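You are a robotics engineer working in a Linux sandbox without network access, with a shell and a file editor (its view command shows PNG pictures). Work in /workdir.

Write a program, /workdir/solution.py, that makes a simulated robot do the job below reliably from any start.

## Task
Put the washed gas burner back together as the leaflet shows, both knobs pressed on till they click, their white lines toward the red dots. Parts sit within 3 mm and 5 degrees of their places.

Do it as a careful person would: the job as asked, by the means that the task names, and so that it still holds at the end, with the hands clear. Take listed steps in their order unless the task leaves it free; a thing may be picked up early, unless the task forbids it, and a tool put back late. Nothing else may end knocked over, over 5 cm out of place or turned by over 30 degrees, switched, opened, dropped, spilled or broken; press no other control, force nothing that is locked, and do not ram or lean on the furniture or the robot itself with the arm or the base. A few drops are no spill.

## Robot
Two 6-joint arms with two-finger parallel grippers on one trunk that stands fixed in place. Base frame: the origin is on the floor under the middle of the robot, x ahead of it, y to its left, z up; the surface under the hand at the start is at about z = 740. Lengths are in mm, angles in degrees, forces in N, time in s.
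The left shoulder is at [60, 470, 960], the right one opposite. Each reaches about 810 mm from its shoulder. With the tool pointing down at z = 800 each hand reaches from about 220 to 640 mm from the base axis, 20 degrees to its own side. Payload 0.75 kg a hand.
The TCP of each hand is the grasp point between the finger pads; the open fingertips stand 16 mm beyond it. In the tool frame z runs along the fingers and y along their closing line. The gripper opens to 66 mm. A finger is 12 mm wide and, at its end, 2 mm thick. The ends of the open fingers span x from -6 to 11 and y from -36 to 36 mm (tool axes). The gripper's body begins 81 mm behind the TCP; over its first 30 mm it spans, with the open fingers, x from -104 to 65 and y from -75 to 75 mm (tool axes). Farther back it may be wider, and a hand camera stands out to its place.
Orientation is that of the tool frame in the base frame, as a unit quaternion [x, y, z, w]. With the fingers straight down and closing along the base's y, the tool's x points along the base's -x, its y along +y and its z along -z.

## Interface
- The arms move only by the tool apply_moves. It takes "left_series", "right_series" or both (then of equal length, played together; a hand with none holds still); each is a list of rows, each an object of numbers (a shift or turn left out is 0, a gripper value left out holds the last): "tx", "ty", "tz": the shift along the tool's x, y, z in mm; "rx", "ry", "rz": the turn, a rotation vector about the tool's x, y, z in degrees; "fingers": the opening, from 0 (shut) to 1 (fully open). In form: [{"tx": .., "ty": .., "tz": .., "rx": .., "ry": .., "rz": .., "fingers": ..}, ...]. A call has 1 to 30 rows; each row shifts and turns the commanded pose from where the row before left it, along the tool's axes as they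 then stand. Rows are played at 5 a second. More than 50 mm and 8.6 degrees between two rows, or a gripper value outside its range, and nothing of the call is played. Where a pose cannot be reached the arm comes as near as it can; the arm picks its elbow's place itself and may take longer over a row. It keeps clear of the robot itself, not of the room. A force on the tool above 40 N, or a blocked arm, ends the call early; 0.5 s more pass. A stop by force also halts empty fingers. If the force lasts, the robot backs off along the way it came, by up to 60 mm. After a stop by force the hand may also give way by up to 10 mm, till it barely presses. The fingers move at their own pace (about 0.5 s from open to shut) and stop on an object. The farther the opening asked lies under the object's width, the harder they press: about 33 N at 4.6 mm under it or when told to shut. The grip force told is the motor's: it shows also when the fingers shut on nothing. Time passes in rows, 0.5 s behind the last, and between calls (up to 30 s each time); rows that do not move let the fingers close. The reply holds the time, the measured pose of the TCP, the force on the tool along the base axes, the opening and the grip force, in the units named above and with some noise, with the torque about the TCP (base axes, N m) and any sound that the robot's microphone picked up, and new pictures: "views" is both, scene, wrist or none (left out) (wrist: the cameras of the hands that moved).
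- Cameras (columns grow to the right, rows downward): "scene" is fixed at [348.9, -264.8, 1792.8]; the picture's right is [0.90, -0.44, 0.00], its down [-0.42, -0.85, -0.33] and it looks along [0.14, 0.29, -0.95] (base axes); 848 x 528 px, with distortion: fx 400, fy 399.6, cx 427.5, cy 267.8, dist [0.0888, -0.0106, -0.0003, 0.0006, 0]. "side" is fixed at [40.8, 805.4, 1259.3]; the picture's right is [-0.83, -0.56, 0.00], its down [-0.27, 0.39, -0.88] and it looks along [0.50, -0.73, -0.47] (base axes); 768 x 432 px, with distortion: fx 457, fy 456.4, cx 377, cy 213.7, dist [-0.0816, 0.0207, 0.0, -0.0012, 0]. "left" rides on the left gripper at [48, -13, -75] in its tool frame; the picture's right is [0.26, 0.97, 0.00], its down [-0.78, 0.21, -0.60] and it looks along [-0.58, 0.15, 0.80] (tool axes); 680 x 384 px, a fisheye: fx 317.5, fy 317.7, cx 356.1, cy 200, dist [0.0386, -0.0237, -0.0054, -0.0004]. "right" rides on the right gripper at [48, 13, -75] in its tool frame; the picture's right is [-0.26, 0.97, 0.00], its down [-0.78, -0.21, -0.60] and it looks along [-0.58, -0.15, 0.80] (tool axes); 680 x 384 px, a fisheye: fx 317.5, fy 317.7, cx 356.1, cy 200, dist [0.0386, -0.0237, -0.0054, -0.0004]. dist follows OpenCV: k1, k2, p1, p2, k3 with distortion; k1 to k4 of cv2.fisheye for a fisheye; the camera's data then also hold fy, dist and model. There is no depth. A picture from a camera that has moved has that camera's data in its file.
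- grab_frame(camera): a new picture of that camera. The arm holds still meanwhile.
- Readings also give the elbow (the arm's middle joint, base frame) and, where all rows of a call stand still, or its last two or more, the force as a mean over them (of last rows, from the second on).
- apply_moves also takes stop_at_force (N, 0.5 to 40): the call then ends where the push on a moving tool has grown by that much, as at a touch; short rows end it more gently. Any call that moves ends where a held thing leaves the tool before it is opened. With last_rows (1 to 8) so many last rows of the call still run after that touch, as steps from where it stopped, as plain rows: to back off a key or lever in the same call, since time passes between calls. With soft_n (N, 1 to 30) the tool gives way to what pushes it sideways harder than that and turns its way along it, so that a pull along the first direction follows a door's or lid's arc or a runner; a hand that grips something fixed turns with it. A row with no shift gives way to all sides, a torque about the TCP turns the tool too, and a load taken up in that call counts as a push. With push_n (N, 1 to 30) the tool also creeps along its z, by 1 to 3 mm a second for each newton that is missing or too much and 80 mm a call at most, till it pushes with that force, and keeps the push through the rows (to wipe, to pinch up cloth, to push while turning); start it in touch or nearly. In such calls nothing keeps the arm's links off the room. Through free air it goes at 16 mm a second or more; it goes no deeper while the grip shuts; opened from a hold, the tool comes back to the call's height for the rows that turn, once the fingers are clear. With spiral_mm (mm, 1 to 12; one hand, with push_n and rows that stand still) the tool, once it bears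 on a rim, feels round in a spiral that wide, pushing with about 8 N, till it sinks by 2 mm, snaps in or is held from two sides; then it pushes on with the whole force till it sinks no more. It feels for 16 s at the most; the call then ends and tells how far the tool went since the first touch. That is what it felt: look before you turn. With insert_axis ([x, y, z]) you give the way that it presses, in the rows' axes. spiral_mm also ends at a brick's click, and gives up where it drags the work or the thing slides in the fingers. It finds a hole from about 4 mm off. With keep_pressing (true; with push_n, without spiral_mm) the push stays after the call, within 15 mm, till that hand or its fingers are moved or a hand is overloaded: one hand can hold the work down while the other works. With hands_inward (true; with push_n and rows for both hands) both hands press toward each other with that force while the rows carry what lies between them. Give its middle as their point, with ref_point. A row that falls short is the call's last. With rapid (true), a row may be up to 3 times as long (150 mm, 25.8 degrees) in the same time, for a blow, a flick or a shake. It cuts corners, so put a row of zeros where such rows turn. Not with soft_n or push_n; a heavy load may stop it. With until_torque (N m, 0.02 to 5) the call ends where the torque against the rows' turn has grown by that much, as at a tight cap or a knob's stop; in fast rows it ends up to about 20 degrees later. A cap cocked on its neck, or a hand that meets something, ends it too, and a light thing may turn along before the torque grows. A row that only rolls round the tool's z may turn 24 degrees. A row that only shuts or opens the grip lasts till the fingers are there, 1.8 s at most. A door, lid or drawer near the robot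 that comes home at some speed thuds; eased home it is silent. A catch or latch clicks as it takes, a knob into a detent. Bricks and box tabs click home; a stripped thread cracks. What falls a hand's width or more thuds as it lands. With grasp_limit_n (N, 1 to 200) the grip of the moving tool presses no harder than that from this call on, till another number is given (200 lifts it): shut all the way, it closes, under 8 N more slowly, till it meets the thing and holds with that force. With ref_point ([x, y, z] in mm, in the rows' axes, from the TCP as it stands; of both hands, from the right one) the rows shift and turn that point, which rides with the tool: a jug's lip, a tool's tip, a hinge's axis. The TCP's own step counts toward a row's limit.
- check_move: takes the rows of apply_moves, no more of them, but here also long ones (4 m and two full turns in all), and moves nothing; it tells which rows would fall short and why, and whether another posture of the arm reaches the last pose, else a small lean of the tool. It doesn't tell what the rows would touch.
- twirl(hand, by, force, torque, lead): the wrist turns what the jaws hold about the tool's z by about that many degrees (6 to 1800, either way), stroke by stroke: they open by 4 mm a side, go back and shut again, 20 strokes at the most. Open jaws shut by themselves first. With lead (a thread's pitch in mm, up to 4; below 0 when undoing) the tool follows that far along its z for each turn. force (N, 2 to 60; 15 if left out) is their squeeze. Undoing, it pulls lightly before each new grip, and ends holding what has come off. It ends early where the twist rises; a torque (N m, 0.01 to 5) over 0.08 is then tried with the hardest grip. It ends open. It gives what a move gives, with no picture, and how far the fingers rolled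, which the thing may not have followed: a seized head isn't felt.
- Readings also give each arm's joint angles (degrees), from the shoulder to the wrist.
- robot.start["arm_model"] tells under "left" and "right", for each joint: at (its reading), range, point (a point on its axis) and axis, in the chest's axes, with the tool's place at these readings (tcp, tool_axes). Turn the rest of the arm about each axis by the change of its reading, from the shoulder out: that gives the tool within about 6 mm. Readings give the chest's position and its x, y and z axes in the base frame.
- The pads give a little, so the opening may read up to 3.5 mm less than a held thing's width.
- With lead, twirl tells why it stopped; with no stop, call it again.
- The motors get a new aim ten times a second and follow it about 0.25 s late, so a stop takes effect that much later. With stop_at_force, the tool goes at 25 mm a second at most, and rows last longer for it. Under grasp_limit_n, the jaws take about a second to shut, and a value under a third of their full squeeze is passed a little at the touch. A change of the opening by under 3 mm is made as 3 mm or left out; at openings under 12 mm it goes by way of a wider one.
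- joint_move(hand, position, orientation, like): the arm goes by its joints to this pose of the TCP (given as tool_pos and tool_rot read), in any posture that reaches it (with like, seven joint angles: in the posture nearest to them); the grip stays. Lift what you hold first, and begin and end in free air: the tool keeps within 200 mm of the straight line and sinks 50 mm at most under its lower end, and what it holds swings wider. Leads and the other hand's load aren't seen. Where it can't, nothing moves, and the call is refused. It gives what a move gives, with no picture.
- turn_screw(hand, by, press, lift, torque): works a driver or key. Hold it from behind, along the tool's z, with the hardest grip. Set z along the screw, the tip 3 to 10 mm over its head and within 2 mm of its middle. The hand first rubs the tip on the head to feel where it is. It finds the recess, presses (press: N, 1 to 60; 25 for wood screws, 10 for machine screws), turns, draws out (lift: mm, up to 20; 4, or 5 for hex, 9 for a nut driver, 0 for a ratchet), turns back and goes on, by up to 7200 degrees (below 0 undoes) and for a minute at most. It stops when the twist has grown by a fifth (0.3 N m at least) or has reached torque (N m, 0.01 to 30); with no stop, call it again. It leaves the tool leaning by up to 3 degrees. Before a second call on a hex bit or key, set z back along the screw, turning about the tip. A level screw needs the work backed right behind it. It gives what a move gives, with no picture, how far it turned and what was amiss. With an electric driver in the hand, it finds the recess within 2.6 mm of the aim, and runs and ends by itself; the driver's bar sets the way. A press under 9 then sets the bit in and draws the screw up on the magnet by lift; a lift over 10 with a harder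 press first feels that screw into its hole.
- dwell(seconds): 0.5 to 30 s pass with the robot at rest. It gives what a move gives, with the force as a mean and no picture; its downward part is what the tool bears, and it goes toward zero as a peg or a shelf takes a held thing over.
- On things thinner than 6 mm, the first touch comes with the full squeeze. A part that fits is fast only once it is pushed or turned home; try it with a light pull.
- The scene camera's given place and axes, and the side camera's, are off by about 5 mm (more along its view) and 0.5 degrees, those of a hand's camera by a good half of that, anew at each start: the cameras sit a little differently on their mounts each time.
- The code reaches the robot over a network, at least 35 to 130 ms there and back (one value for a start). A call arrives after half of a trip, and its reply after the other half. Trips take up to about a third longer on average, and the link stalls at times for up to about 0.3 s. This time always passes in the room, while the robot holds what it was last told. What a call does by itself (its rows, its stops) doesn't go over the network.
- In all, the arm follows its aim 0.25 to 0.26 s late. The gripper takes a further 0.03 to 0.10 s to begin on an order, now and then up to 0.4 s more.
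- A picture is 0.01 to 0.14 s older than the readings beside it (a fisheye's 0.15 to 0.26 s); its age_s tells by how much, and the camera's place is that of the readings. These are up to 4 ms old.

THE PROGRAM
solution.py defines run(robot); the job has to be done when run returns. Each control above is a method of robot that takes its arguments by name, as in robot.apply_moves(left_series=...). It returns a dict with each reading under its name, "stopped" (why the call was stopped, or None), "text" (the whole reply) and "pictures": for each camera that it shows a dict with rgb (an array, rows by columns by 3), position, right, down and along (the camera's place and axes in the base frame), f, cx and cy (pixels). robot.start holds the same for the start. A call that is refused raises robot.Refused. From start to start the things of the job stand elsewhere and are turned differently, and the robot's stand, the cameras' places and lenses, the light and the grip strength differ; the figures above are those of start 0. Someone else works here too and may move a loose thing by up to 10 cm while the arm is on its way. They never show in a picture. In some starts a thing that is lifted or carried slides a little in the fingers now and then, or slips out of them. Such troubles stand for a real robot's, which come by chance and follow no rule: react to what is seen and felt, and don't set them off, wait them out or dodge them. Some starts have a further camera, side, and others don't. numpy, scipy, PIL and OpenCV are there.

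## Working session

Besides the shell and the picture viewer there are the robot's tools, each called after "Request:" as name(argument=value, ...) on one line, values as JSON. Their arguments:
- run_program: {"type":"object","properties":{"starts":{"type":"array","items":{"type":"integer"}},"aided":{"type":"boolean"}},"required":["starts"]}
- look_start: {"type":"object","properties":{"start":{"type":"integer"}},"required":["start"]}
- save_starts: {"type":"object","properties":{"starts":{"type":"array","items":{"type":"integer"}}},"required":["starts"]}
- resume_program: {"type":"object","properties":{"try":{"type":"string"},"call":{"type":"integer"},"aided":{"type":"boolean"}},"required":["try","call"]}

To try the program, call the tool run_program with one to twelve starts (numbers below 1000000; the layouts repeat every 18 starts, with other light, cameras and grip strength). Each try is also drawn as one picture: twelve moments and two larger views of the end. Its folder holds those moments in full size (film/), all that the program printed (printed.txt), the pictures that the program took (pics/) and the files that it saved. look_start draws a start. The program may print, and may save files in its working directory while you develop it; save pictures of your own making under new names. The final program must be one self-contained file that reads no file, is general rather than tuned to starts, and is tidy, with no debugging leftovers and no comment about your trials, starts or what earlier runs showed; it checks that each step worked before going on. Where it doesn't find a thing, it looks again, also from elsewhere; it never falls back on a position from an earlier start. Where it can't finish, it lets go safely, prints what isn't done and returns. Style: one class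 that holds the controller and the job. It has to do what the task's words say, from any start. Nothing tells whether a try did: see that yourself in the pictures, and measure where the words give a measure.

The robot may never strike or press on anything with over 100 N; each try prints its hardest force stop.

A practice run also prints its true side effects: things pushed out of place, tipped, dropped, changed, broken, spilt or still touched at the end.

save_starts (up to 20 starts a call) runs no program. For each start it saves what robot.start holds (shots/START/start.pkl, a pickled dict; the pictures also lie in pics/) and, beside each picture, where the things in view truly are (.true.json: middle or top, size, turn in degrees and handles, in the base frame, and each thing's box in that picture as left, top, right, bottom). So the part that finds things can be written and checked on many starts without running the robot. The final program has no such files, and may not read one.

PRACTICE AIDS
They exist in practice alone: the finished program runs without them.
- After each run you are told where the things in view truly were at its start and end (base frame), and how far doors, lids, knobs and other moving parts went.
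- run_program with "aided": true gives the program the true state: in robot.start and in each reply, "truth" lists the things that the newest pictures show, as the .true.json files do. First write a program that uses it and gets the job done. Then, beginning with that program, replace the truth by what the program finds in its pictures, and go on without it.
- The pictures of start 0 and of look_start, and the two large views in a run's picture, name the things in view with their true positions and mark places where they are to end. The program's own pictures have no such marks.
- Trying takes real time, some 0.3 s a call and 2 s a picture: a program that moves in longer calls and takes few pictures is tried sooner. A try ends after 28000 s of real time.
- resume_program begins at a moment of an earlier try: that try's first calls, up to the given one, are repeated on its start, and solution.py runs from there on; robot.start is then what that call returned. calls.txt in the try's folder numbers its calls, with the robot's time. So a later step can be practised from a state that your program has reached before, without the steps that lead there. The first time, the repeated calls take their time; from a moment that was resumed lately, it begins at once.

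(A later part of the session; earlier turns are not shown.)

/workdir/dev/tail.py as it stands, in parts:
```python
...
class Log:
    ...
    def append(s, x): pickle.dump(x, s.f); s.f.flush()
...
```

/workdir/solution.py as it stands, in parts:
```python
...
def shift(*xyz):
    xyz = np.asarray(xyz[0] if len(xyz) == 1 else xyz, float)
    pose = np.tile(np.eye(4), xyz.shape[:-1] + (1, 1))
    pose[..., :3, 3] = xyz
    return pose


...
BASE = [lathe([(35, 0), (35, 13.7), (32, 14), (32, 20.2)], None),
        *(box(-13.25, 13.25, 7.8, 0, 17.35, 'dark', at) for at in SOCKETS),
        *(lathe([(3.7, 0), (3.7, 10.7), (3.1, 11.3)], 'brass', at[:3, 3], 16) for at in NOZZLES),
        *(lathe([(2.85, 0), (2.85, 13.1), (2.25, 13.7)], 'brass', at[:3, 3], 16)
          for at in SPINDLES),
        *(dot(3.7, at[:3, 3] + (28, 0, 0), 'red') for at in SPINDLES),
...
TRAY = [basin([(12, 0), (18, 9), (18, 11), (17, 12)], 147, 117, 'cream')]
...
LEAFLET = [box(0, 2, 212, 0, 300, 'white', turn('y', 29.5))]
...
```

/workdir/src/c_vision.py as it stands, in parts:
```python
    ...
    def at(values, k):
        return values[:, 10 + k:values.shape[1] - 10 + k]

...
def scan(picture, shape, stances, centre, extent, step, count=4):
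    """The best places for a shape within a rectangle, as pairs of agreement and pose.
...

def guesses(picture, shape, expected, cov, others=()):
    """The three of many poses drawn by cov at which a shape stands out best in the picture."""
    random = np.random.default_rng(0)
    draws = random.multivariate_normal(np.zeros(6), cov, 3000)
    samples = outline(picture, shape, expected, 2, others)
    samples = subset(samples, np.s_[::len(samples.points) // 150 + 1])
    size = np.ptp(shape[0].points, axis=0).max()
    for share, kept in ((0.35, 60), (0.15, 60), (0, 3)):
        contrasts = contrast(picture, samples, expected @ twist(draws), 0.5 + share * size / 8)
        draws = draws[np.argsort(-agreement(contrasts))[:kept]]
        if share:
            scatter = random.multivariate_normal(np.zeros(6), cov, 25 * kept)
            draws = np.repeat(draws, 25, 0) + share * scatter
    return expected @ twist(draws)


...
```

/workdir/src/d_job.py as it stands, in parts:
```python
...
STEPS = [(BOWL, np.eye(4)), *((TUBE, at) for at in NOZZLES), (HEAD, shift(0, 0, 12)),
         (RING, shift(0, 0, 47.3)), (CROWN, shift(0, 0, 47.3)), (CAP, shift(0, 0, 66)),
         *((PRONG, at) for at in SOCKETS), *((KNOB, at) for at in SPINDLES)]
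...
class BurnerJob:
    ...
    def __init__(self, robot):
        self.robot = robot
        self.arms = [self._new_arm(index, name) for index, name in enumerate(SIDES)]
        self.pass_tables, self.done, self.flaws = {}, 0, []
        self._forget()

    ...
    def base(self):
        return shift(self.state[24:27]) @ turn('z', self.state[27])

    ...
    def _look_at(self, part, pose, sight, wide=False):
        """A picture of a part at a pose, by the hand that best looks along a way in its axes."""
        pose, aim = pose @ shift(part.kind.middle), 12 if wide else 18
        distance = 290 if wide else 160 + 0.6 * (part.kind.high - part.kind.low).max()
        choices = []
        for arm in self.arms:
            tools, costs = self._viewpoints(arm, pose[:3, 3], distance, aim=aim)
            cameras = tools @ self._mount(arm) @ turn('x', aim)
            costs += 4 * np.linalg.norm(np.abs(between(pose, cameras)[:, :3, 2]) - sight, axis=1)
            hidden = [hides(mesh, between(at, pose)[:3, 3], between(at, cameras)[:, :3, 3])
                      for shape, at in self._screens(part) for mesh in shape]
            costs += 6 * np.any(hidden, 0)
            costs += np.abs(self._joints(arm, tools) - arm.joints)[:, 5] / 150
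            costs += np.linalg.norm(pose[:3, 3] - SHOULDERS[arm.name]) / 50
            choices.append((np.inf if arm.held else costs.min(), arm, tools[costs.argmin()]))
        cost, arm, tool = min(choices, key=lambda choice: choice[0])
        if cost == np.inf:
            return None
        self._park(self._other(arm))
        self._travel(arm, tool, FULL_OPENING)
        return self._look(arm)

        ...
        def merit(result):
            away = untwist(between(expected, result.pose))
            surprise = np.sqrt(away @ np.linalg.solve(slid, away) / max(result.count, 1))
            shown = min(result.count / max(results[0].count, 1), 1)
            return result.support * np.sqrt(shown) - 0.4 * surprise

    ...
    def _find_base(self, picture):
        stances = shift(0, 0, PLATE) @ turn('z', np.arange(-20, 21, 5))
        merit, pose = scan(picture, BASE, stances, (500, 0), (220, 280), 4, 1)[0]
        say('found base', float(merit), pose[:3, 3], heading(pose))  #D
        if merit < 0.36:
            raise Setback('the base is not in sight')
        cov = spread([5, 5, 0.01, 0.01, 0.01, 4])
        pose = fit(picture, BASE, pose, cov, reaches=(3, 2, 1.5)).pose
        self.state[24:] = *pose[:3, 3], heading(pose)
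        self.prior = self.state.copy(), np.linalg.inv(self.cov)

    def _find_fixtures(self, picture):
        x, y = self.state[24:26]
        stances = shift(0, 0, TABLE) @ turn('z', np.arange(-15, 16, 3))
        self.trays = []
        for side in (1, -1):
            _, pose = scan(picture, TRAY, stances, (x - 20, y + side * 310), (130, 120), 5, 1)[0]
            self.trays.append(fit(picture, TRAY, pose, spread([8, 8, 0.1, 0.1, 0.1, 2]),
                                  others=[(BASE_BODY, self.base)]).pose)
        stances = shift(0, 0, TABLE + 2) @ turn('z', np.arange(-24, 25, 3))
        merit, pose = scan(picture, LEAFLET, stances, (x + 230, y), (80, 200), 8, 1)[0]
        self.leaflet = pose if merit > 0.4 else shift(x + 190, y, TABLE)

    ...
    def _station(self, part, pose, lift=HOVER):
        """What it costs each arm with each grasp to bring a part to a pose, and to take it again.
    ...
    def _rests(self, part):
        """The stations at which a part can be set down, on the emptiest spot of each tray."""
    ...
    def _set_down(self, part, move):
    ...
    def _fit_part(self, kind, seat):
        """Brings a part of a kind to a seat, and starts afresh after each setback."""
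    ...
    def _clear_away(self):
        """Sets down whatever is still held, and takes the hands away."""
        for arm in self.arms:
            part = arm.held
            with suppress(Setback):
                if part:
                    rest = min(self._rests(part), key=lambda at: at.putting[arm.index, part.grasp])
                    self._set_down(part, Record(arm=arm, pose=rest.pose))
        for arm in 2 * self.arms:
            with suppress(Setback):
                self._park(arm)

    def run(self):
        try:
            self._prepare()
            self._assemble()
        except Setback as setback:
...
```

```bash
cd /workdir; python - <<'E'
def sub(f,a,b,n=1):
    s=open(f).read(); assert s.count(a)==n,(f,a,s.count(a)); open(f,'w').write(s.replace(a,b))
C,D='src/c_vision.py','src/d_job.py'
sub(C,'''def guesses(picture,''','''def best_place(picture, shape, stances, centre, extent, step):
    """The best place of a scan; a rectangle that is out of view gives its middle, with no merit."""
    places = scan(picture, shape, stances, centre, extent, step, 1)
    return places[0] if places else (0.0, shift(*centre, 0) @ stances[len(stances) // 2])


def guesses(picture,''')
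sub(D,"merit, pose = scan(picture, BASE, stances, (500, 0), (220, 280), 4, 1)[0]","merit, pose = best_place(picture, BASE, stances, (500, 0), (220, 280), 4)")
sub(D,"_, pose = scan(picture, TRAY, stances, (x - 20, y + side * 310), (130, 120), 5, 1)[0]","_, pose = best_place(picture, TRAY, stances, (x - 20, y + side * 310), (130, 120), 5)")
sub(D,"merit, pose = scan(picture, LEAFLET, stances, (x + 230, y), (80, 200), 8, 1)[0]","merit, pose = best_place(picture, LEAFLET, stances, (x + 230, y), (80, 200), 8)")
sub(D,'''    def _find_fixtures(self, picture):
''','''    def _find_fixtures(self, picture):
        """Finds the trays and the leaflet. If that does not show, the hands keep near the base."""
''')
sub(D,'''        for arm in self.arms:
            part = arm.held
            with suppress(Setback):
                if part:
                    rest = min(self._rests(part), key=lambda at: at.putting[arm.index, part.grasp])
                    self._set_down(part, Record(arm=arm, pose=rest.pose))
''','''        for arm in 2 * self.arms:
            part = arm.held
            with suppress(Setback):
                if part:
                    rests = [*self._rests(part), self._station(part, part.home)]
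                    rest = min(rests, key=lambda at: at.putting[arm.index, part.grasp])
                    self._set_down(part, Record(arm=arm, pose=rest.pose))
''')
E
python dev/build.py final; awk 'length>100' solution.py; grep -n "say(\|checkpoint\|#D\|truth\|open(" solution.py; cp -r src src_v12; cp solution.py /workdir/dev/final_v12.py; sed -n '/^    def _fit_part/,$p' solution.py
```

```text
final 1924 lines
    def _fit_part(self, kind, seat):
        """Brings a part of a kind to a seat, and starts afresh after each setback."""
        patience = 12
        while True:
            part, move = next((arm.held for arm in self.arms if arm.held), None), None
            try:
                if part is None:
                    part = self._choose(kind, seat)
                    self._locate(part)
                    if part.touched and self._sits(part, seat, kind.guided):
                        self._confirm(part, seat)
                for moves_left in range(12, -1, -1):
                    if part.clicked and part.seat is None:
                        self._give_up_on(part, seat)
                    if part.seat is not None:
                        return
                    if not moves_left:
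                        raise Setback(f'the {kind.name} keeps shifting in the hand')
                    last, move = move, self._plan(part, seat)
                    if last and move.cost > last.cost + 1:
                        self._spurn(part, last)
                    move.act(part, move)
            except Setback as setback:
                if isinstance(setback, Halt):
                    self._release_if_caught(seat)
                patience -= setback.weight
                if patience <= 0:
                    raise
                if move is not None:
                    self._spurn(part, move)

    def _release_if_caught(self, seat):
        """Lets go of a part that has not come clear of its seat or of where it stood."""
        for arm in self.arms:
            part = arm.held
            if part:
                height = (part.pose - self._grounded(part.kind, part.pose))[2, 3]
                off = between(self.base @ seat, part.pose)[:3, 3]
                if height < 18 or np.hypot(*off[:2]) < 15 and off[2] < part.kind.entry:
                    with suppress(Setback):
                        self._withdraw(arm, part.hold, part.hold.approach)

    def _give_up_on(self, part, seat):
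        """Leaves a knob as it is: once it has clicked, it can't be pulled off to try again."""
        arm = self._holder(part)
        if arm:
            self._withdraw(arm, part.hold, part.hold.approach)
        part.seat = seat
        self.flaws.append('a knob has clicked on, but it is not seen to point at its red dot')

    def _assemble(self):
        """Fits the parts in their order, then makes sure that the loose ones on top still sit."""
        for kind, seat in STEPS[self.done:]:
            self._fit_part(kind, seat)
            self.done += 1
        for part in self.parts:
            if part.kind in (CAP, PRONG):
                seat, part.seat = part.seat, None
                if not self._confirm(part, seat):
                    self._fit_part(part.kind, seat)

    def _clear_away(self):
        """Sets down whatever is still held, and takes the hands away."""
        for arm in 2 * self.arms:
            part = arm.held
            with suppress(Setback):
                if part:
                    rests = [*self._rests(part), self._station(part, part.home)]
                    rest = min(rests, key=lambda at: at.putting[arm.index, part.grasp])
                    self._set_down(part, Record(arm=arm, pose=rest.pose))
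        for arm in 2 * self.arms:
            with suppress(Setback):
                self._park(arm)

    def run(self):
        try:
            self._prepare()
            self._assemble()
        except Setback as setback:
            left = [part.kind.name for part in self.parts if part.seat is None]
            self.flaws.append(f'{setback}; not fitted: {", ".join(left) or "any part"}')
        self._clear_away()
        print(f'Not done: {"; ".join(self.flaws)}.' if self.flaws else 'The burner is assembled.')


def run(robot):
    BurnerJob(robot).run()
```

```bash
cd /workdir; python - <<'E'
def sub(f,a,b,n=1):
    s=open(f).read(); assert s.count(a)==n,(f,a,s.count(a)); open(f,'w').write(s.replace(a,b))
D='src/d_job.py'
sub(D,'''        for kind, seat in STEPS[self.done:]:
            self._fit_part(kind, seat)
            self.done += 1
''','''        skip, self.done = getattr(self, 'done', 0), 0  #D
        for kind, seat in STEPS:
            self.done += 1  #D
            if self.done <= skip: continue  #D
            self._fit_part(kind, seat)
''')
sub(D,"self.pass_tables, self.done, self.flaws = {}, 0, []","self.pass_tables, self.flaws = {}, []")
E
python dev/build.py final; grep -n "done" solution.py; rm -r src_v12; cp -r src src_v12; cp solution.py /workdir/dev/final_v12.py
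```

```text
final 1923 lines
1919:        print(f'Not done: {"; ".join(self.flaws)}.' if self.flaws else 'The burner is assembled.')
```

Request:
run_program(starts=[2000,2001,2002,2003,2004,2005,2006,2007,2008,2009])

```text
start 2000: the program ran to its end; ended at 1317 s after 819 calls; force stops 1, the hardest at 40 N; side effects: none; picture: runs/033_start2000/film.png
truly, at the start (base frame, mm): boiling ring middle [539.0, -57.0, 791.0], turned -93.0 degrees; drip bowl middle [621.0, 218.0, 752.0], turned -87.0 degrees; mixer tube middle [595.0, 342.0, 755.0], turned -87.0 degrees; mixer tube middle [634.0, 365.0, 755.0], turned -122.0 degrees; burner head middle [440.0, 163.0, 770.0], turned -145.0 degrees; flame ring middle [439.0, -278.0, 750.0], turned -62.0 degrees; burner crown middle [542.0, -426.0, 757.0], turned -117.0 degrees; burner cap middle [554.0, -301.0, 752.0], turned 43.0 degrees; pan prong middle [605.0, -270.0, 790.0], turned -90.0 degrees; pan prong middle [665.0, -270.0, 790.0], turned -90.0 degrees; pan prong middle [605.0, -370.0, 790.0], turned -90.0 degrees; pan prong middle [665.0, -370.0, 790.0], turned -90.0 degrees; gas knob middle [416.0, 321.0, 756.0], turned 101.0 degrees; gas knob middle [513.0, 318.0, 756.0], turned -87.0 degrees; cream bowl tray middle [560.0, 245.0, 746.0], turned -87.0 degrees; new cartridge middle [685.0, -810.0, 764.0], turned -90.0 degrees
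truly, at the end (base frame, mm): boiling ring middle [539.0, -57.0, 791.0], turned -93.0 degrees; drip bowl middle [558.0, -58.0, 819.0], turned -89.0 degrees; mixer tube middle [557.0, -73.0, 841.0], turned 159.0 degrees; mixer tube middle [559.0, -43.0, 841.0], turned -94.0 degrees; burner head middle [558.0, -57.0, 848.0], turned -62.0 degrees; flame ring middle [559.0, -57.0, 864.0], turned 146.0 degrees; burner crown middle [559.0, -57.0, 870.0], turned 180.0 degrees; burner cap middle [559.0, -57.0, 884.0], turned 86.0 degrees; pan prong middle [607.0, -112.0, 856.0], turned -48.0 degrees; pan prong middle [612.0, -9.0, 855.0], turned 42.0 degrees; pan prong middle [504.0, -107.0, 855.0], turned -138.0 degrees; pan prong middle [508.0, -3.0, 856.0], turned 134.0 degrees; gas knob middle [423.0, 4.0, 822.0], turned -92.0 degrees; gas knob middle [417.0, -106.0, 822.0], turned -90.0 degrees
The burner is assembled.

start 2001: the program ran to its end; ended at 1333 s after 873 calls; force stops 0; side effects: none; picture: runs/033_start2001/film.png
truly, at the start (base frame, mm): boiling ring middle [475.0, -8.0, 791.0], turned -90.0 degrees; drip bowl middle [506.0, 264.0, 752.0], turned -85.0 degrees; mixer tube middle [437.0, 370.0, 755.0], turned 21.0 degrees; mixer tube middle [556.0, 371.0, 755.0], turned 101.0 degrees; burner head middle [355.0, 184.0, 770.0], turned 7.0 degrees; flame ring middle [375.0, -248.0, 750.0], turned -144.0 degrees; burner crown middle [363.0, -381.0, 757.0], turned -79.0 degrees; burner cap middle [298.0, -367.0, 753.0], turned -110.0 degrees; pan prong middle [504.0, -227.0, 790.0], turned -93.0 degrees; pan prong middle [564.0, -230.0, 790.0], turned -93.0 degrees; pan prong middle [499.0, -326.0, 790.0], turned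 -93.0 degrees; pan prong middle [558.0, -330.0, 790.0], turned -93.0 degrees; gas knob middle [298.0, 316.0, 756.0], turned 154.0 degrees; gas knob middle [364.0, 380.0, 756.0], turned -42.0 degrees; cream bowl tray middle [444.0, 288.0, 746.0], turned -85.0 degrees; cream prong tray middle [446.0, -283.0, 751.0], turned -93.0 degrees
truly, at the end (base frame, mm): boiling ring middle [475.0, -8.0, 791.0], turned -90.0 degrees; drip bowl middle [494.0, -9.0, 819.0], turned -73.0 degrees; mixer tube middle [494.0, 7.0, 841.0], turned -142.0 degrees; mixer tube middle [494.0, -23.0, 841.0], turned -21.0 degrees; burner head middle [495.0, -8.0, 848.0], turned 119.0 degrees; flame ring middle [494.0, -8.0, 864.0], turned -174.0 degrees; burner crown middle [494.0, -8.0, 870.0], turned 42.0 degrees; burner cap middle [495.0, -8.0, 884.0], turned 85.0 degrees; pan prong middle [546.0, -61.0, 856.0], turned -45.0 degrees; pan prong middle [442.0, 45.0, 856.0], turned 136.0 degrees; pan prong middle [547.0, 43.0, 856.0], turned 45.0 degrees; pan prong middle [441.0, -61.0, 856.0], turned -135.0 degrees; gas knob middle [356.0, -63.0, 822.0], turned -91.0 degrees; gas knob middle [356.0, 47.0, 822.0], turned -90.0 degrees; spray rose middle [590.0, -605.0, 754.0], turned -90.0 degrees; swirl ring middle [590.0, -680.0, 754.0], turned -90.0 degrees
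The burner is assembled.

start 2002: the program ran to its end; ended at 1182 s after 768 calls; force stops 0; side effects: none; picture: runs/033_start2002/film.png
truly, at the start (base frame, mm): boiling ring middle [475.0, 111.0, 791.0], turned -88.0 degrees; drip bowl middle [560.0, 370.0, 752.0], turned -90.0 degrees; mixer tube middle [540.0, 495.0, 755.0], turned -90.0 degrees; mixer tube middle [587.0, 512.0, 755.0], turned 14.0 degrees; burner head middle [415.0, 304.0, 770.0], turned -178.0 degrees; flame ring middle [435.0, -145.0, 750.0], turned 155.0 degrees; burner crown middle [503.0, -264.0, 757.0], turned -128.0 degrees; burner cap middle [357.0, -264.0, 753.0], turned 59.0 degrees; pan prong middle [549.0, -147.0, 790.0], turned -85.0 degrees; pan prong middle [609.0, -142.0, 790.0], turned -85.0 degrees; pan prong middle [557.0, -247.0, 790.0], turned -85.0 degrees; pan prong middle [617.0, -242.0, 790.0], turned -85.0 degrees; gas knob middle [440.0, 421.0, 756.0], turned 7.0 degrees; gas knob middle [457.0, 475.0, 756.0], turned -90.0 degrees; cream prong tray middle [499.0, -211.0, 751.0], turned -85.0 degrees; cream bowl tray middle [500.0, 400.0, 746.0], turned -90.0 degrees
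truly, at the end (base frame, mm): boiling ring middle [475.0, 111.0, 791.0], turned -88.0 degrees; drip bowl middle [495.0, 111.0, 819.0], turned -136.0 degrees; mixer tube middle [495.0, 96.0, 841.0], turned -120.0 degrees; mixer tube middle [494.0, 126.0, 841.0], turned -37.0 degrees; burner head middle [494.0, 112.0, 848.0], turned 154.0 degrees; flame ring middle [495.0, 111.0, 864.0], turned 128.0 degrees; burner crown middle [494.0, 112.0, 870.0], turned -35.0 degrees; burner cap middle [494.0, 112.0, 884.0], turned -74.0 degrees; pan prong middle [549.0, 61.0, 856.0], turned -43.0 degrees; pan prong middle [440.0, 162.0, 856.0], turned 137.0 degrees; pan prong middle [444.0, 57.0, 856.0], turned -133.0 degrees; pan prong middle [547.0, 165.0, 857.0], turned 47.0 degrees; gas knob middle [358.0, 52.0, 822.0], turned -88.0 degrees; gas knob middle [355.0, 162.0, 822.0], turned -88.0 degrees; cream bowl tray middle [500.0, 400.0, 746.0], turned -90.0 degrees; new cartridge middle [635.0, -660.0, 764.0], turned -90.0 degrees
The burner is assembled.

start 2003: the program ran to its end; ended at 1446 s after 893 calls; force stops 0; side effects: none; picture: runs/033_start2003/film.png
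truly, at the start (base frame, mm): boiling ring middle [489.0, 1.0, 791.0], turned -87.0 degrees; drip bowl middle [556.0, 256.0, 752.0], turned -91.0 degrees; mixer tube middle [542.0, 357.0, 755.0], turned 149.0 degrees; mixer tube middle [622.0, 376.0, 755.0], turned -83.0 degrees; burner head middle [383.0, 223.0, 770.0], turned -6.0 degrees; flame ring middle [413.0, -254.0, 750.0], turned -24.0 degrees; burner crown middle [504.0, -382.0, 757.0], turned 1.0 degrees; burner cap middle [350.0, -368.0, 753.0], turned 162.0 degrees; pan prong middle [555.0, -220.0, 790.0], turned -90.0 degrees; pan prong middle [615.0, -220.0, 790.0], turned -90.0 degrees; pan prong middle [555.0, -320.0, 790.0], turned -90.0 degrees; pan prong middle [615.0, -320.0, 790.0], turned -90.0 degrees; gas knob middle [394.0, 352.0, 756.0], turned -137.0 degrees; gas knob middle [455.0, 362.0, 756.0], turned -91.0 degrees; cream prong tray middle [500.0, -280.0, 751.0], turned -90.0 degrees; cream bowl tray middle [496.0, 287.0, 746.0], turned -91.0 degrees
truly, at the end (base frame, mm): boiling ring middle [489.0, 1.0, 791.0], turned -87.0 degrees; drip bowl middle [509.0, 1.0, 819.0], turned -83.0 degrees; mixer tube middle [509.0, -12.0, 841.0], turned -145.0 degrees; mixer tube middle [508.0, 17.0, 841.0], turned -80.0 degrees; burner head middle [509.0, 2.0, 848.0], turned 112.0 degrees; flame ring middle [509.0, 2.0, 864.0], turned -171.0 degrees; burner crown middle [509.0, 2.0, 870.0], turned -35.0 degrees; burner cap middle [509.0, 2.0, 884.0], turned -71.0 degrees; pan prong middle [564.0, -48.0, 856.0], turned -42.0 degrees; pan prong middle [454.0, 51.0, 855.0], turned 138.0 degrees; pan prong middle [460.0, -52.0, 855.0], turned -132.0 degrees; pan prong middle [558.0, 57.0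, 856.0], turned 48.0 degrees; gas knob middle [367.0, 49.0, 822.0], turned -86.0 degrees; gas knob middle [374.0, -61.0, 822.0], turned -88.0 degrees; spray rose middle [640.0, -605.0, 754.0], turned -90.0 degrees; swirl ring middle [640.0, -680.0, 754.0], turned -90.0 degrees
The burner is assembled.

start 2004: the program ran to its end; ended at 1297 s after 869 calls; force stops 0; side effects: none; picture: runs/033_start2004/film.png
truly, at the start (base frame, mm): boiling ring middle [470.0, -47.0, 791.0], turned -92.0 degrees; drip bowl middle [526.0, 225.0, 752.0], turned -12.0 degrees; mixer tube middle [329.0, 289.0, 755.0], turned -115.0 degrees; mixer tube middle [538.0, 343.0, 755.0], turned -92.0 degrees; burner head middle [343.0, 200.0, 770.0], turned -92.0 degrees; flame ring middle [393.0, -275.0, 750.0], turned -94.0 degrees; burner crown middle [461.0, -424.0, 757.0], turned 176.0 degrees; burner cap middle [376.0, -401.0, 752.0], turned -176.0 degrees; pan prong middle [505.0, -270.0, 790.0], turned -90.0 degrees; pan prong middle [565.0, -270.0, 790.0], turned -90.0 degrees; pan prong middle [505.0, -370.0, 790.0], turned -90.0 degrees; pan prong middle [565.0, -370.0, 790.0], turned -90.0 degrees; gas knob middle [322.0, 331.0, 756.0], turned -92.0 degrees; gas knob middle [394.0, 328.0, 756.0], turned -92.0 degrees; cream bowl tray middle [435.0, 252.0, 746.0], turned -92.0 degrees; cream prong tray middle [450.0, -330.0, 751.0], turned -90.0 degrees
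truly, at the end (base frame, mm): boiling ring middle [470.0, -48.0, 791.0], turned -92.0 degrees; drip bowl middle [490.0, -48.0, 819.0], turned 57.0 degrees; mixer tube middle [490.0, -33.0, 841.0], turned -71.0 degrees; mixer tube middle [489.0, -63.0, 841.0], turned 129.0 degrees; burner head middle [490.0, -48.0, 848.0], turned 132.0 degrees; flame ring middle [490.0, -48.0, 864.0], turned -167.0 degrees; burner crown middle [491.0, -48.0, 870.0], turned 144.0 degrees; burner cap middle [491.0, -47.0, 884.0], turned 93.0 degrees; pan prong middle [541.0, -102.0, 856.0], turned -46.0 degrees; pan prong middle [439.0, 5.0, 856.0], turned 133.0 degrees; pan prong middle [436.0, -99.0, 856.0], turned -137.0 degrees; pan prong middle [543.0, 3.0, 856.0], turned 43.0 degrees; gas knob middle [353.0, 11.0, 822.0], turned -92.0 degrees; gas knob middle [350.0, -99.0, 822.0], turned -91.0 degrees; spray rose middle [590.0, -655.0, 754.0], turned -90.0 degrees; swirl ring middle [590.0, -730.0, 754.0], turned -90.0 degrees
The burner is assembled.

start 2005: the program ran to its end; ended at 1232 s after 851 calls; force stops 0; side effects: none; picture: runs/033_start2005/film.png
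truly, at the start (base frame, mm): boiling ring middle [475.0, 107.0, 791.0], turned -84.0 degrees; drip bowl middle [520.0, 377.0, 752.0], turned -88.0 degrees; mixer tube middle [467.0, 493.0, 755.0], turned 89.0 degrees; mixer tube middle [538.0, 488.0, 755.0], turned -120.0 degrees; burner head middle [348.0, 370.0, 770.0], turned 125.0 degrees; flame ring middle [423.0, -97.0, 750.0], turned 180.0 degrees; burner crown middle [481.0, -241.0, 757.0], turned -79.0 degrees; burner cap middle [359.0, -232.0, 752.0], turned 20.0 degrees; pan prong middle [526.0, -120.0, 790.0], turned -91.0 degrees; pan prong middle [586.0, -122.0, 790.0], turned -91.0 degrees; pan prong middle [523.0, -220.0, 790.0], turned -91.0 degrees; pan prong middle [583.0, -222.0, 790.0], turned -91.0 degrees; gas knob middle [342.0, 476.0, 756.0], turned -88.0 degrees; gas knob middle [414.0, 478.0, 756.0], turned -88.0 degrees; cream bowl tray middle [459.0, 405.0, 746.0], turned -88.0 degrees; cream prong tray middle [469.0, -179.0, 751.0], turned -91.0 degrees
truly, at the end (base frame, mm): boiling ring middle [475.0, 107.0, 791.0], turned -84.0 degrees; drip bowl middle [494.0, 108.0, 819.0], turned 162.0 degrees; mixer tube middle [492.0, 123.0, 841.0], turned 30.0 degrees; mixer tube middle [495.0, 94.0, 841.0], turned -138.0 degrees; burner head middle [494.0, 109.0, 848.0], turned 47.0 degrees; flame ring middle [494.0, 109.0, 864.0], turned -133.0 degrees; burner crown middle [494.0, 109.0, 870.0], turned 20.0 degrees; burner cap middle [494.0, 109.0, 884.0], turned 177.0 degrees; pan prong middle [552.0, 62.0, 856.0], turned -39.0 degrees; pan prong middle [436.0, 156.0, 856.0], turned 141.0 degrees; pan prong middle [541.0, 167.0, 856.0], turned 51.0 degrees; pan prong middle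 [448.0, 52.0, 855.0], turned -129.0 degrees; gas knob middle [351.0, 149.0, 822.0], turned -84.0 degrees; gas knob middle [362.0, 40.0, 822.0], turned -84.0 degrees; cream bowl tray middle [459.0, 405.0, 746.0], turned -88.0 degrees; new cartridge middle [585.0, -660.0, 764.0], turned -90.0 degrees
The burner is assembled.

start 2006: the program ran to its end; ended at 1279 s after 821 calls; force stops 0; side effects: none; picture: runs/033_start2006/film.png
truly, at the start (base frame, mm): boiling ring middle [465.0, 55.0, 791.0], turned -93.0 degrees; drip bowl middle [510.0, 320.0, 752.0], turned -90.0 degrees; mixer tube middle [490.0, 445.0, 755.0], turned -90.0 degrees; mixer tube middle [697.0, 283.0, 751.0], turned -140.0 degrees; burner head middle [339.0, 279.0, 770.0], turned -123.0 degrees; flame ring middle [401.0, -223.0, 750.0], turned 81.0 degrees; burner crown middle [437.0, -326.0, 757.0], turned -85.0 degrees; burner cap middle [352.0, -333.0, 752.0], turned -85.0 degrees; pan prong middle [506.0, -186.0, 790.0], turned -85.0 degrees; pan prong middle [566.0, -181.0, 790.0], turned -85.0 degrees; pan prong middle [514.0, -285.0, 790.0], turned -85.0 degrees; pan prong middle [574.0, -281.0, 790.0], turned -85.0 degrees; gas knob middle [335.0, 425.0, 756.0], turned -90.0 degrees; gas knob middle [407.0, 425.0, 756.0], turned -90.0 degrees; cream prong tray middle [456.0, -249.0, 751.0], turned -85.0 degrees; cream bowl tray middle [450.0, 350.0, 746.0], turned -90.0 degrees
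truly, at the end (base frame, mm): boiling ring middle [465.0, 55.0, 791.0], turned -93.0 degrees; drip bowl middle [484.0, 53.0, 819.0], turned -45.0 degrees; mixer tube middle [484.0, 38.0, 841.0], turned -60.0 degrees; mixer tube middle [485.0, 69.0, 841.0], turned -180.0 degrees; burner head middle [485.0, 54.0, 848.0], turned -44.0 degrees; flame ring middle [485.0, 54.0, 864.0], turned 137.0 degrees; burner crown middle [485.0, 54.0, 870.0], turned 17.0 degrees; burner cap middle [485.0, 54.0, 884.0], turned -178.0 degrees; pan prong middle [534.0, -2.0, 856.0], turned -47.0 degrees; pan prong middle [435.0, 110.0, 856.0], turned 134.0 degrees; pan prong middle [430.0, 5.0, 856.0], turned -138.0 degrees; pan prong middle [540.0, 104.0, 856.0], turned 41.0 degrees; gas knob middle [349.0, 116.0, 822.0], turned -93.0 degrees; gas knob middle [343.0, 6.0, 822.0], turned -92.0 degrees; new cartridge middle [585.0, -710.0, 764.0], turned -90.0 degrees; swirl ring middle [590.0, -630.0, 754.0], turned -90.0 degrees
The burner is assembled.

start 2007: the program ran to its end; ended at 2573 s after 2258 calls; force stops 0; side effects: none; picture: runs/033_start2007/film.png
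truly, at the start (base frame, mm): boiling ring middle [443.0, -56.0, 791.0], turned -87.0 degrees; drip bowl middle [512.0, 224.0, 752.0], turned -92.0 degrees; mixer tube middle [443.0, 328.0, 755.0], turned -23.0 degrees; mixer tube middle [544.0, 104.0, 751.0], turned 113.0 degrees; burner head middle [348.0, 199.0, 770.0], turned -151.0 degrees; flame ring middle [340.0, -308.0, 750.0], turned -167.0 degrees; burner crown middle [446.0, -320.0, 757.0], turned 179.0 degrees; burner cap middle [346.0, -430.0, 752.0], turned -76.0 degrees; pan prong middle [505.0, -313.0, 790.0], turned -93.0 degrees; pan prong middle [565.0, -316.0, 790.0], turned -93.0 degrees; pan prong middle [500.0, -413.0, 790.0], turned -93.0 degrees; pan prong middle [560.0, -416.0, 790.0], turned -93.0 degrees; gas knob middle [340.0, 334.0, 756.0], turned -92.0 degrees; gas knob middle [395.0, 335.0, 756.0], turned -100.0 degrees; cream bowl tray middle [453.0, 255.0, 746.0], turned -92.0 degrees
truly, at the end (base frame, mm): boiling ring middle [441.0, -54.0, 791.0], turned -88.0 degrees; drip bowl middle [460.0, -54.0, 819.0], turned -46.0 degrees; mixer tube middle [460.0, -68.0, 841.0], turned 99.0 degrees; mixer tube middle [460.0, -39.0, 841.0], turned 145.0 degrees; burner head middle [460.0, -53.0, 848.0], turned 1.0 degrees; flame ring middle [461.0, -53.0, 864.0], turned 167.0 degrees; burner crown middle [461.0, -53.0, 870.0], turned -168.0 degrees; burner cap middle [461.0, -53.0, 884.0], turned -103.0 degrees; pan prong middle [513.0, -103.0, 855.0], turned -43.0 degrees; pan prong middle [410.0, -106.0, 855.0], turned -133.0 degrees; pan prong middle [511.0, 1.0, 856.0], turned 47.0 degrees; pan prong middle [406.0, -3.0, 856.0], turned 137.0 degrees; gas knob middle [454.0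, 254.0, 756.0], turned 45.0 degrees; gas knob middle [324.0, -113.0, 822.0], turned -89.0 degrees; spray rose middle [590.0, -655.0, 754.0], turned -90.0 degrees; cream prong tray middle [447.0, -370.0, 751.0], turned -93.0 degrees
Not done: the knob does not go in; not fitted: knob.

start 2008: the program ran to its end; ended at 1224 s after 776 calls; force stops 0; side effects: none; picture: runs/033_start2008/film.png
truly, at the start (base frame, mm): boiling ring middle [450.0, -32.0, 791.0], turned -92.0 degrees; drip bowl middle [504.0, 220.0, 752.0], turned -91.0 degrees; mixer tube middle [486.0, 346.0, 755.0], turned -91.0 degrees; mixer tube middle [709.0, 258.0, 751.0], turned 172.0 degrees; burner head middle [320.0, 224.0, 770.0], turned 161.0 degrees; flame ring middle [427.0, -291.0, 750.0], turned -65.0 degrees; burner crown middle [317.0, -361.0, 757.0], turned -47.0 degrees; burner cap middle [414.0, -410.0, 752.0], turned -39.0 degrees; pan prong middle [512.0, -308.0, 790.0], turned -92.0 degrees; pan prong middle [572.0, -309.0, 790.0], turned -92.0 degrees; pan prong middle [510.0, -408.0, 790.0], turned -92.0 degrees; pan prong middle [570.0, -409.0, 790.0], turned -92.0 degrees; gas knob middle [330.0, 328.0, 756.0], turned -91.0 degrees; gas knob middle [391.0, 326.0, 756.0], turned 92.0 degrees; cream prong tray middle [456.0, -366.0, 751.0], turned -92.0 degrees; cream bowl tray middle [444.0, 251.0, 746.0], turned -91.0 degrees
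truly, at the end (base frame, mm): boiling ring middle [450.0, -32.0, 791.0], turned -92.0 degrees; drip bowl middle [470.0, -33.0, 819.0], turned -96.0 degrees; mixer tube middle [469.0, -48.0, 841.0], turned 146.0 degrees; mixer tube middle [469.0, -17.0, 841.0], turned 126.0 degrees; burner head middle [469.0, -32.0, 848.0], turned -62.0 degrees; flame ring middle [469.0, -32.0, 864.0], turned -79.0 degrees; burner crown middle [469.0, -31.0, 870.0], turned 161.0 degrees; burner cap middle [470.0, -31.0, 884.0], turned -101.0 degrees; pan prong middle [520.0, -86.0, 856.0], turned -47.0 degrees; pan prong middle [418.0, 22.0, 856.0], turned 132.0 degrees; pan prong middle [415.0, -83.0, 856.0], turned -137.0 degrees; pan prong middle [522.0, 17.0, 855.0], turned 43.0 degrees; gas knob middle [333.0, 27.0, 822.0], turned -91.0 degrees; gas knob middle [329.0, -83.0, 822.0], turned -93.0 degrees; spray rose middle [590.0, -655.0, 754.0], turned -90.0 degrees; cream prong tray middle [455.0, -367.0, 751.0], turned -91.0 degrees
The burner is assembled.

start 2009: the program ran to its end; ended at 1237 s after 813 calls; force stops 0; side effects: none; picture: runs/033_start2009/film.png
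truly, at the start (base frame, mm): boiling ring middle [568.0, 65.0, 791.0], turned -89.0 degrees; drip bowl middle [624.0, 315.0, 752.0], turned -90.0 degrees; mixer tube middle [480.0, 370.0, 755.0], turned 26.0 degrees; mixer tube middle [637.0, 442.0, 755.0], turned -170.0 degrees; burner head middle [474.0, 290.0, 770.0], turned -90.0 degrees; flame ring middle [455.0, -194.0, 750.0], turned -100.0 degrees; burner crown middle [536.0, -315.0, 757.0], turned -164.0 degrees; burner cap middle [450.0, -309.0, 752.0], turned -20.0 degrees; pan prong middle [616.0, -181.0, 790.0], turned -96.0 degrees; pan prong middle [676.0, -188.0, 790.0], turned -96.0 degrees; pan prong middle [605.0, -281.0, 790.0], turned -96.0 degrees; pan prong middle [665.0, -288.0, 790.0], turned -96.0 degrees; gas knob middle [429.0, 443.0, 756.0], turned -144.0 degrees; gas knob middle [573.0, 444.0, 756.0], turned -19.0 degrees; new cartridge middle [685.0, -710.0, 764.0], turned -90.0 degrees; swirl ring middle [690.0, -630.0, 754.0], turned -90.0 degrees
truly, at the end (base frame, mm): boiling ring middle [568.0, 65.0, 791.0], turned -89.0 degrees; drip bowl middle [587.0, 65.0, 819.0], turned -86.0 degrees; mixer tube middle [587.0, 50.0, 841.0], turned 110.0 degrees; mixer tube middle [587.0, 80.0, 841.0], turned -155.0 degrees; burner head middle [587.0, 66.0, 848.0], turned 121.0 degrees; flame ring middle [586.0, 66.0, 864.0], turned -22.0 degrees; burner crown middle [587.0, 66.0, 870.0], turned 138.0 degrees; burner cap middle [587.0, 66.0, 884.0], turned -64.0 degrees; pan prong middle [640.0, 14.0, 856.0], turned -44.0 degrees; pan prong middle [534.0, 118.0, 856.0], turned 136.0 degrees; pan prong middle [536.0, 13.0, 856.0], turned -134.0 degrees; pan prong middle [638.0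, 118.0, 855.0], turned 46.0 degrees; gas knob middle [448.0, 119.0, 822.0], turned -89.0 degrees; gas knob middle [449.0, 9.0, 822.0], turned -89.0 degrees
The burner is assembled.
```

View /workdir/runs/033_start2007/film.png

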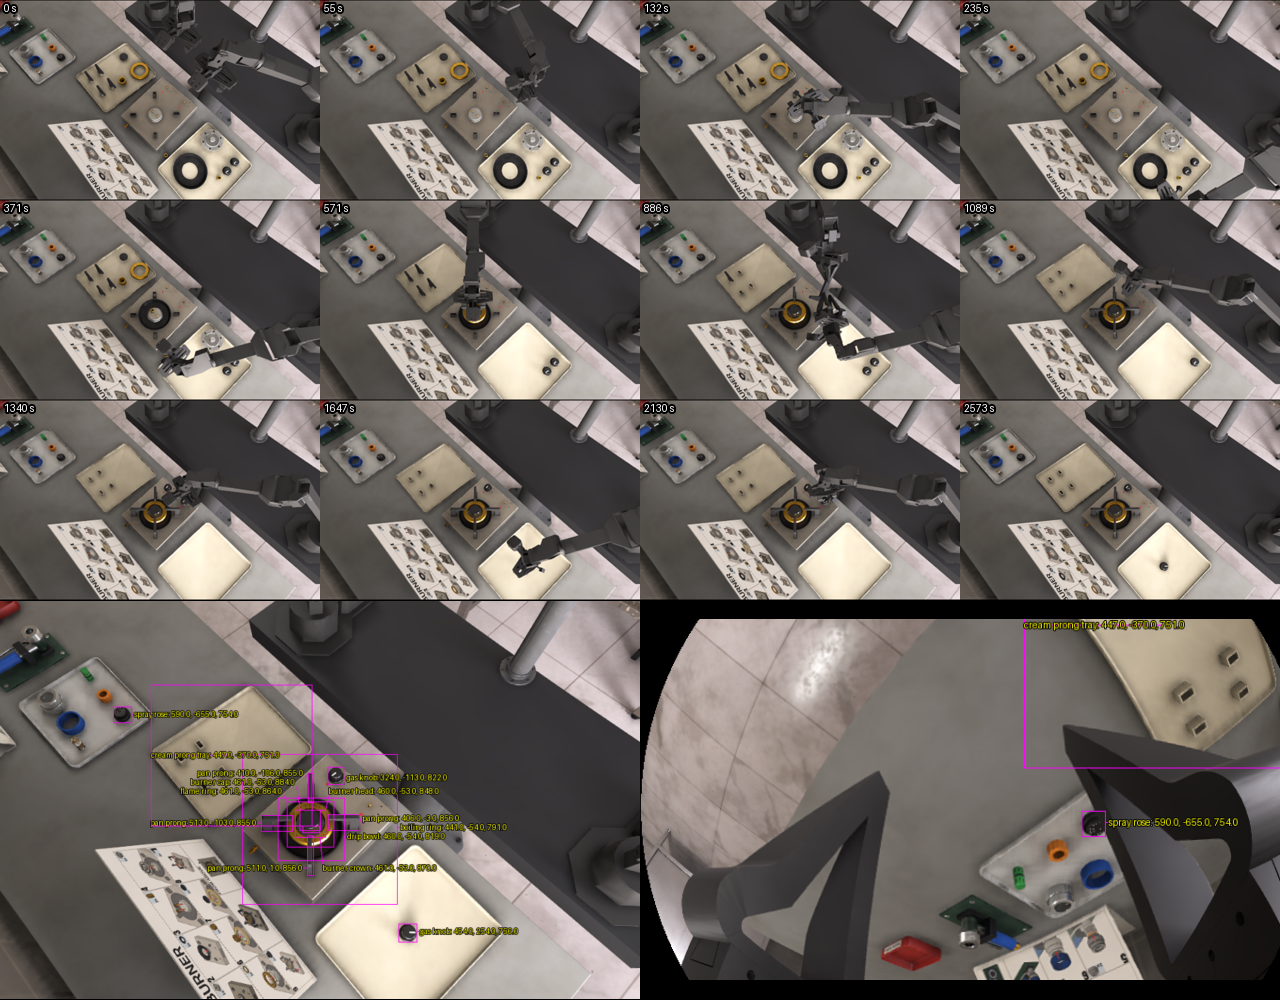

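```bash
cd /workdir; ls runs/033_start2007; ls runs/033_start2007/pics | wc -l; ls runs/033_start2007/pics | tail -5; head -5 runs/033_start2007/calls.txt | cut -c1-300; grep -n -i "snap\|stop\|thud" runs/033_start2007/calls.txt | cut -c1-250 | head -20; grep -n -i "snap\|stop\|thud" runs/033_start2000/calls.txt | cut -c1-250 | head
```

```text
calls.txt
film
film.png
pics
printed.txt
solution.py
530
973_left.png
983_left.json
983_left.png
993_left.json
993_left.png
1 5.4 s apply_moves
2 6.2 s joint_move
3 11.7 s apply_moves
4 12.5 s joint_move
5 12.6 s grab_frame
```

```bash
cd /workdir; awk '$2>1000 && $2<1330 && /grab/ {printf "%s(%s) ", $1,$2}' runs/033_start2007/calls.txt; echo; cat dev/p; ls runs/033_start2007/pics | grep png | sort -n | awk -F_ '$1>680 && $1<1100 {printf "%s ", $0}'; cat runs/033_start2007/pics/993_left.json
```

```text
664(1007.3) 668(1012.2) 673(1028.2) 675(1034.2) 687(1044.9) 690(1054.6) 698(1061.9) 719(1079.7) 741(1099.3) 744(1107.4) 746(1111.3) 764(1126.6) 767(1135.2) 779(1145.6) 791(1156.0) 802(1165.5) 814(1176.0) 824(1184.6) 834(1193.4) 845(1202.9) 854(1210.9) 865(1220.7) 875(1230.5) 886(1239.9) 897(1249.3) 906(1257.2) 918(1267.6) 927(1275.6) 937(1284.4) 947(1293.1) 957(1302.1) 968(1311.9) 979(1322.5) 
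#!/bin/bash
# dev/p RUN n1 n2 ... : tile raw pictures of those calls (nearest later grab) into v/f.png; Z=zoom C=cols
cd /workdir/dev; python - "$@" <<'P'
import sys,os
from replay import *
L=runlog(sys.argv[1]); ims=[]; z=float(os.environ.get('Z',1))
for a in sys.argv[2:]:
    n=int(a)
    while not L[n][2].get('pictures'): n+=1
    r=thawpics(L[n][2]); im=list(r['pictures'].values())[0]['rgb']
    im=(255*(im/255.)**0.7).astype(np.uint8); im=cv2.resize(im,(int(680*z),int(384*z)),interpolation=cv2.INTER_CUBIC)
    cv2.putText(im,str(n),(4,14),0,0.5,(255,255,0),1); ims.append(im)
save('f',tile(ims,int(os.environ.get('C',2))))
P
698_right.png 701_right.png 715_right.png 719_right.png 724_left.png 727_left.png 739_left.png 742_left.png 750_left.png 771_left.png 794_left.png 797_left.png 799_left.png 817_left.png 820_left.png 832_left.png 845_left.png 856_left.png 868_left.png 878_left.png 888_left.png 899_left.png 909_left.png 920_left.png 930_left.png 941_left.png 952_left.png 961_left.png 973_left.png 983_left.png 993_left.png 1003_left.png 1013_left.png 1024_left.png 1035_left.png 1047_left.png 1057_left.png 1067_left.png 1076_left.png 1086_left.png 1096_left.png {"position": [276.3, -11.0, 941.4], "right": [-0.0977, 0.9948, -0.0298], "down": [0.8001, 0.0963, 0.5921], "along": [0.5919, 0.0341, -0.8053], "f": 317.5, "cx": 356.1, "cy": 200.0, "fy": 317.7, "dist": [0.0386, -0.0237, -0.0054, -0.0004], "model": "fisheye", "age_s": 0.216}
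```

```bash
cd /workdir; cat > dev/pf <<'E'
#!/usr/bin/env python
import sys,glob,cv2,numpy as np,os
d=glob.glob('/workdir/runs/'+sys.argv[1])[0]; ims=[]; z=float(os.environ.get('Z',1)); C=int(os.environ.get('C',2))
for n in sys.argv[2:]:
    f=glob.glob(f'{d}/pics/{int(n):03d}_*.png')[0]; im=cv2.imread(f); im=(255*(im/255.)**0.7).astype(np.uint8)
    im=cv2.resize(im,(int(680*z),int(384*z)),interpolation=cv2.INTER_CUBIC); cv2.putText(im,n,(4,14),0,0.5,(0,255,255),1); ims.append(im)
while len(ims)%C: ims.append(0*ims[0])
cv2.imwrite('/workdir/v/f.png',np.vstack([np.hstack(ims[i:i+C]) for i in range(0,len(ims),C)]))
E
chmod +x dev/pf; dev/pf 033_start2007 750 771 794 820 832 845
```

```text
(no output)
```

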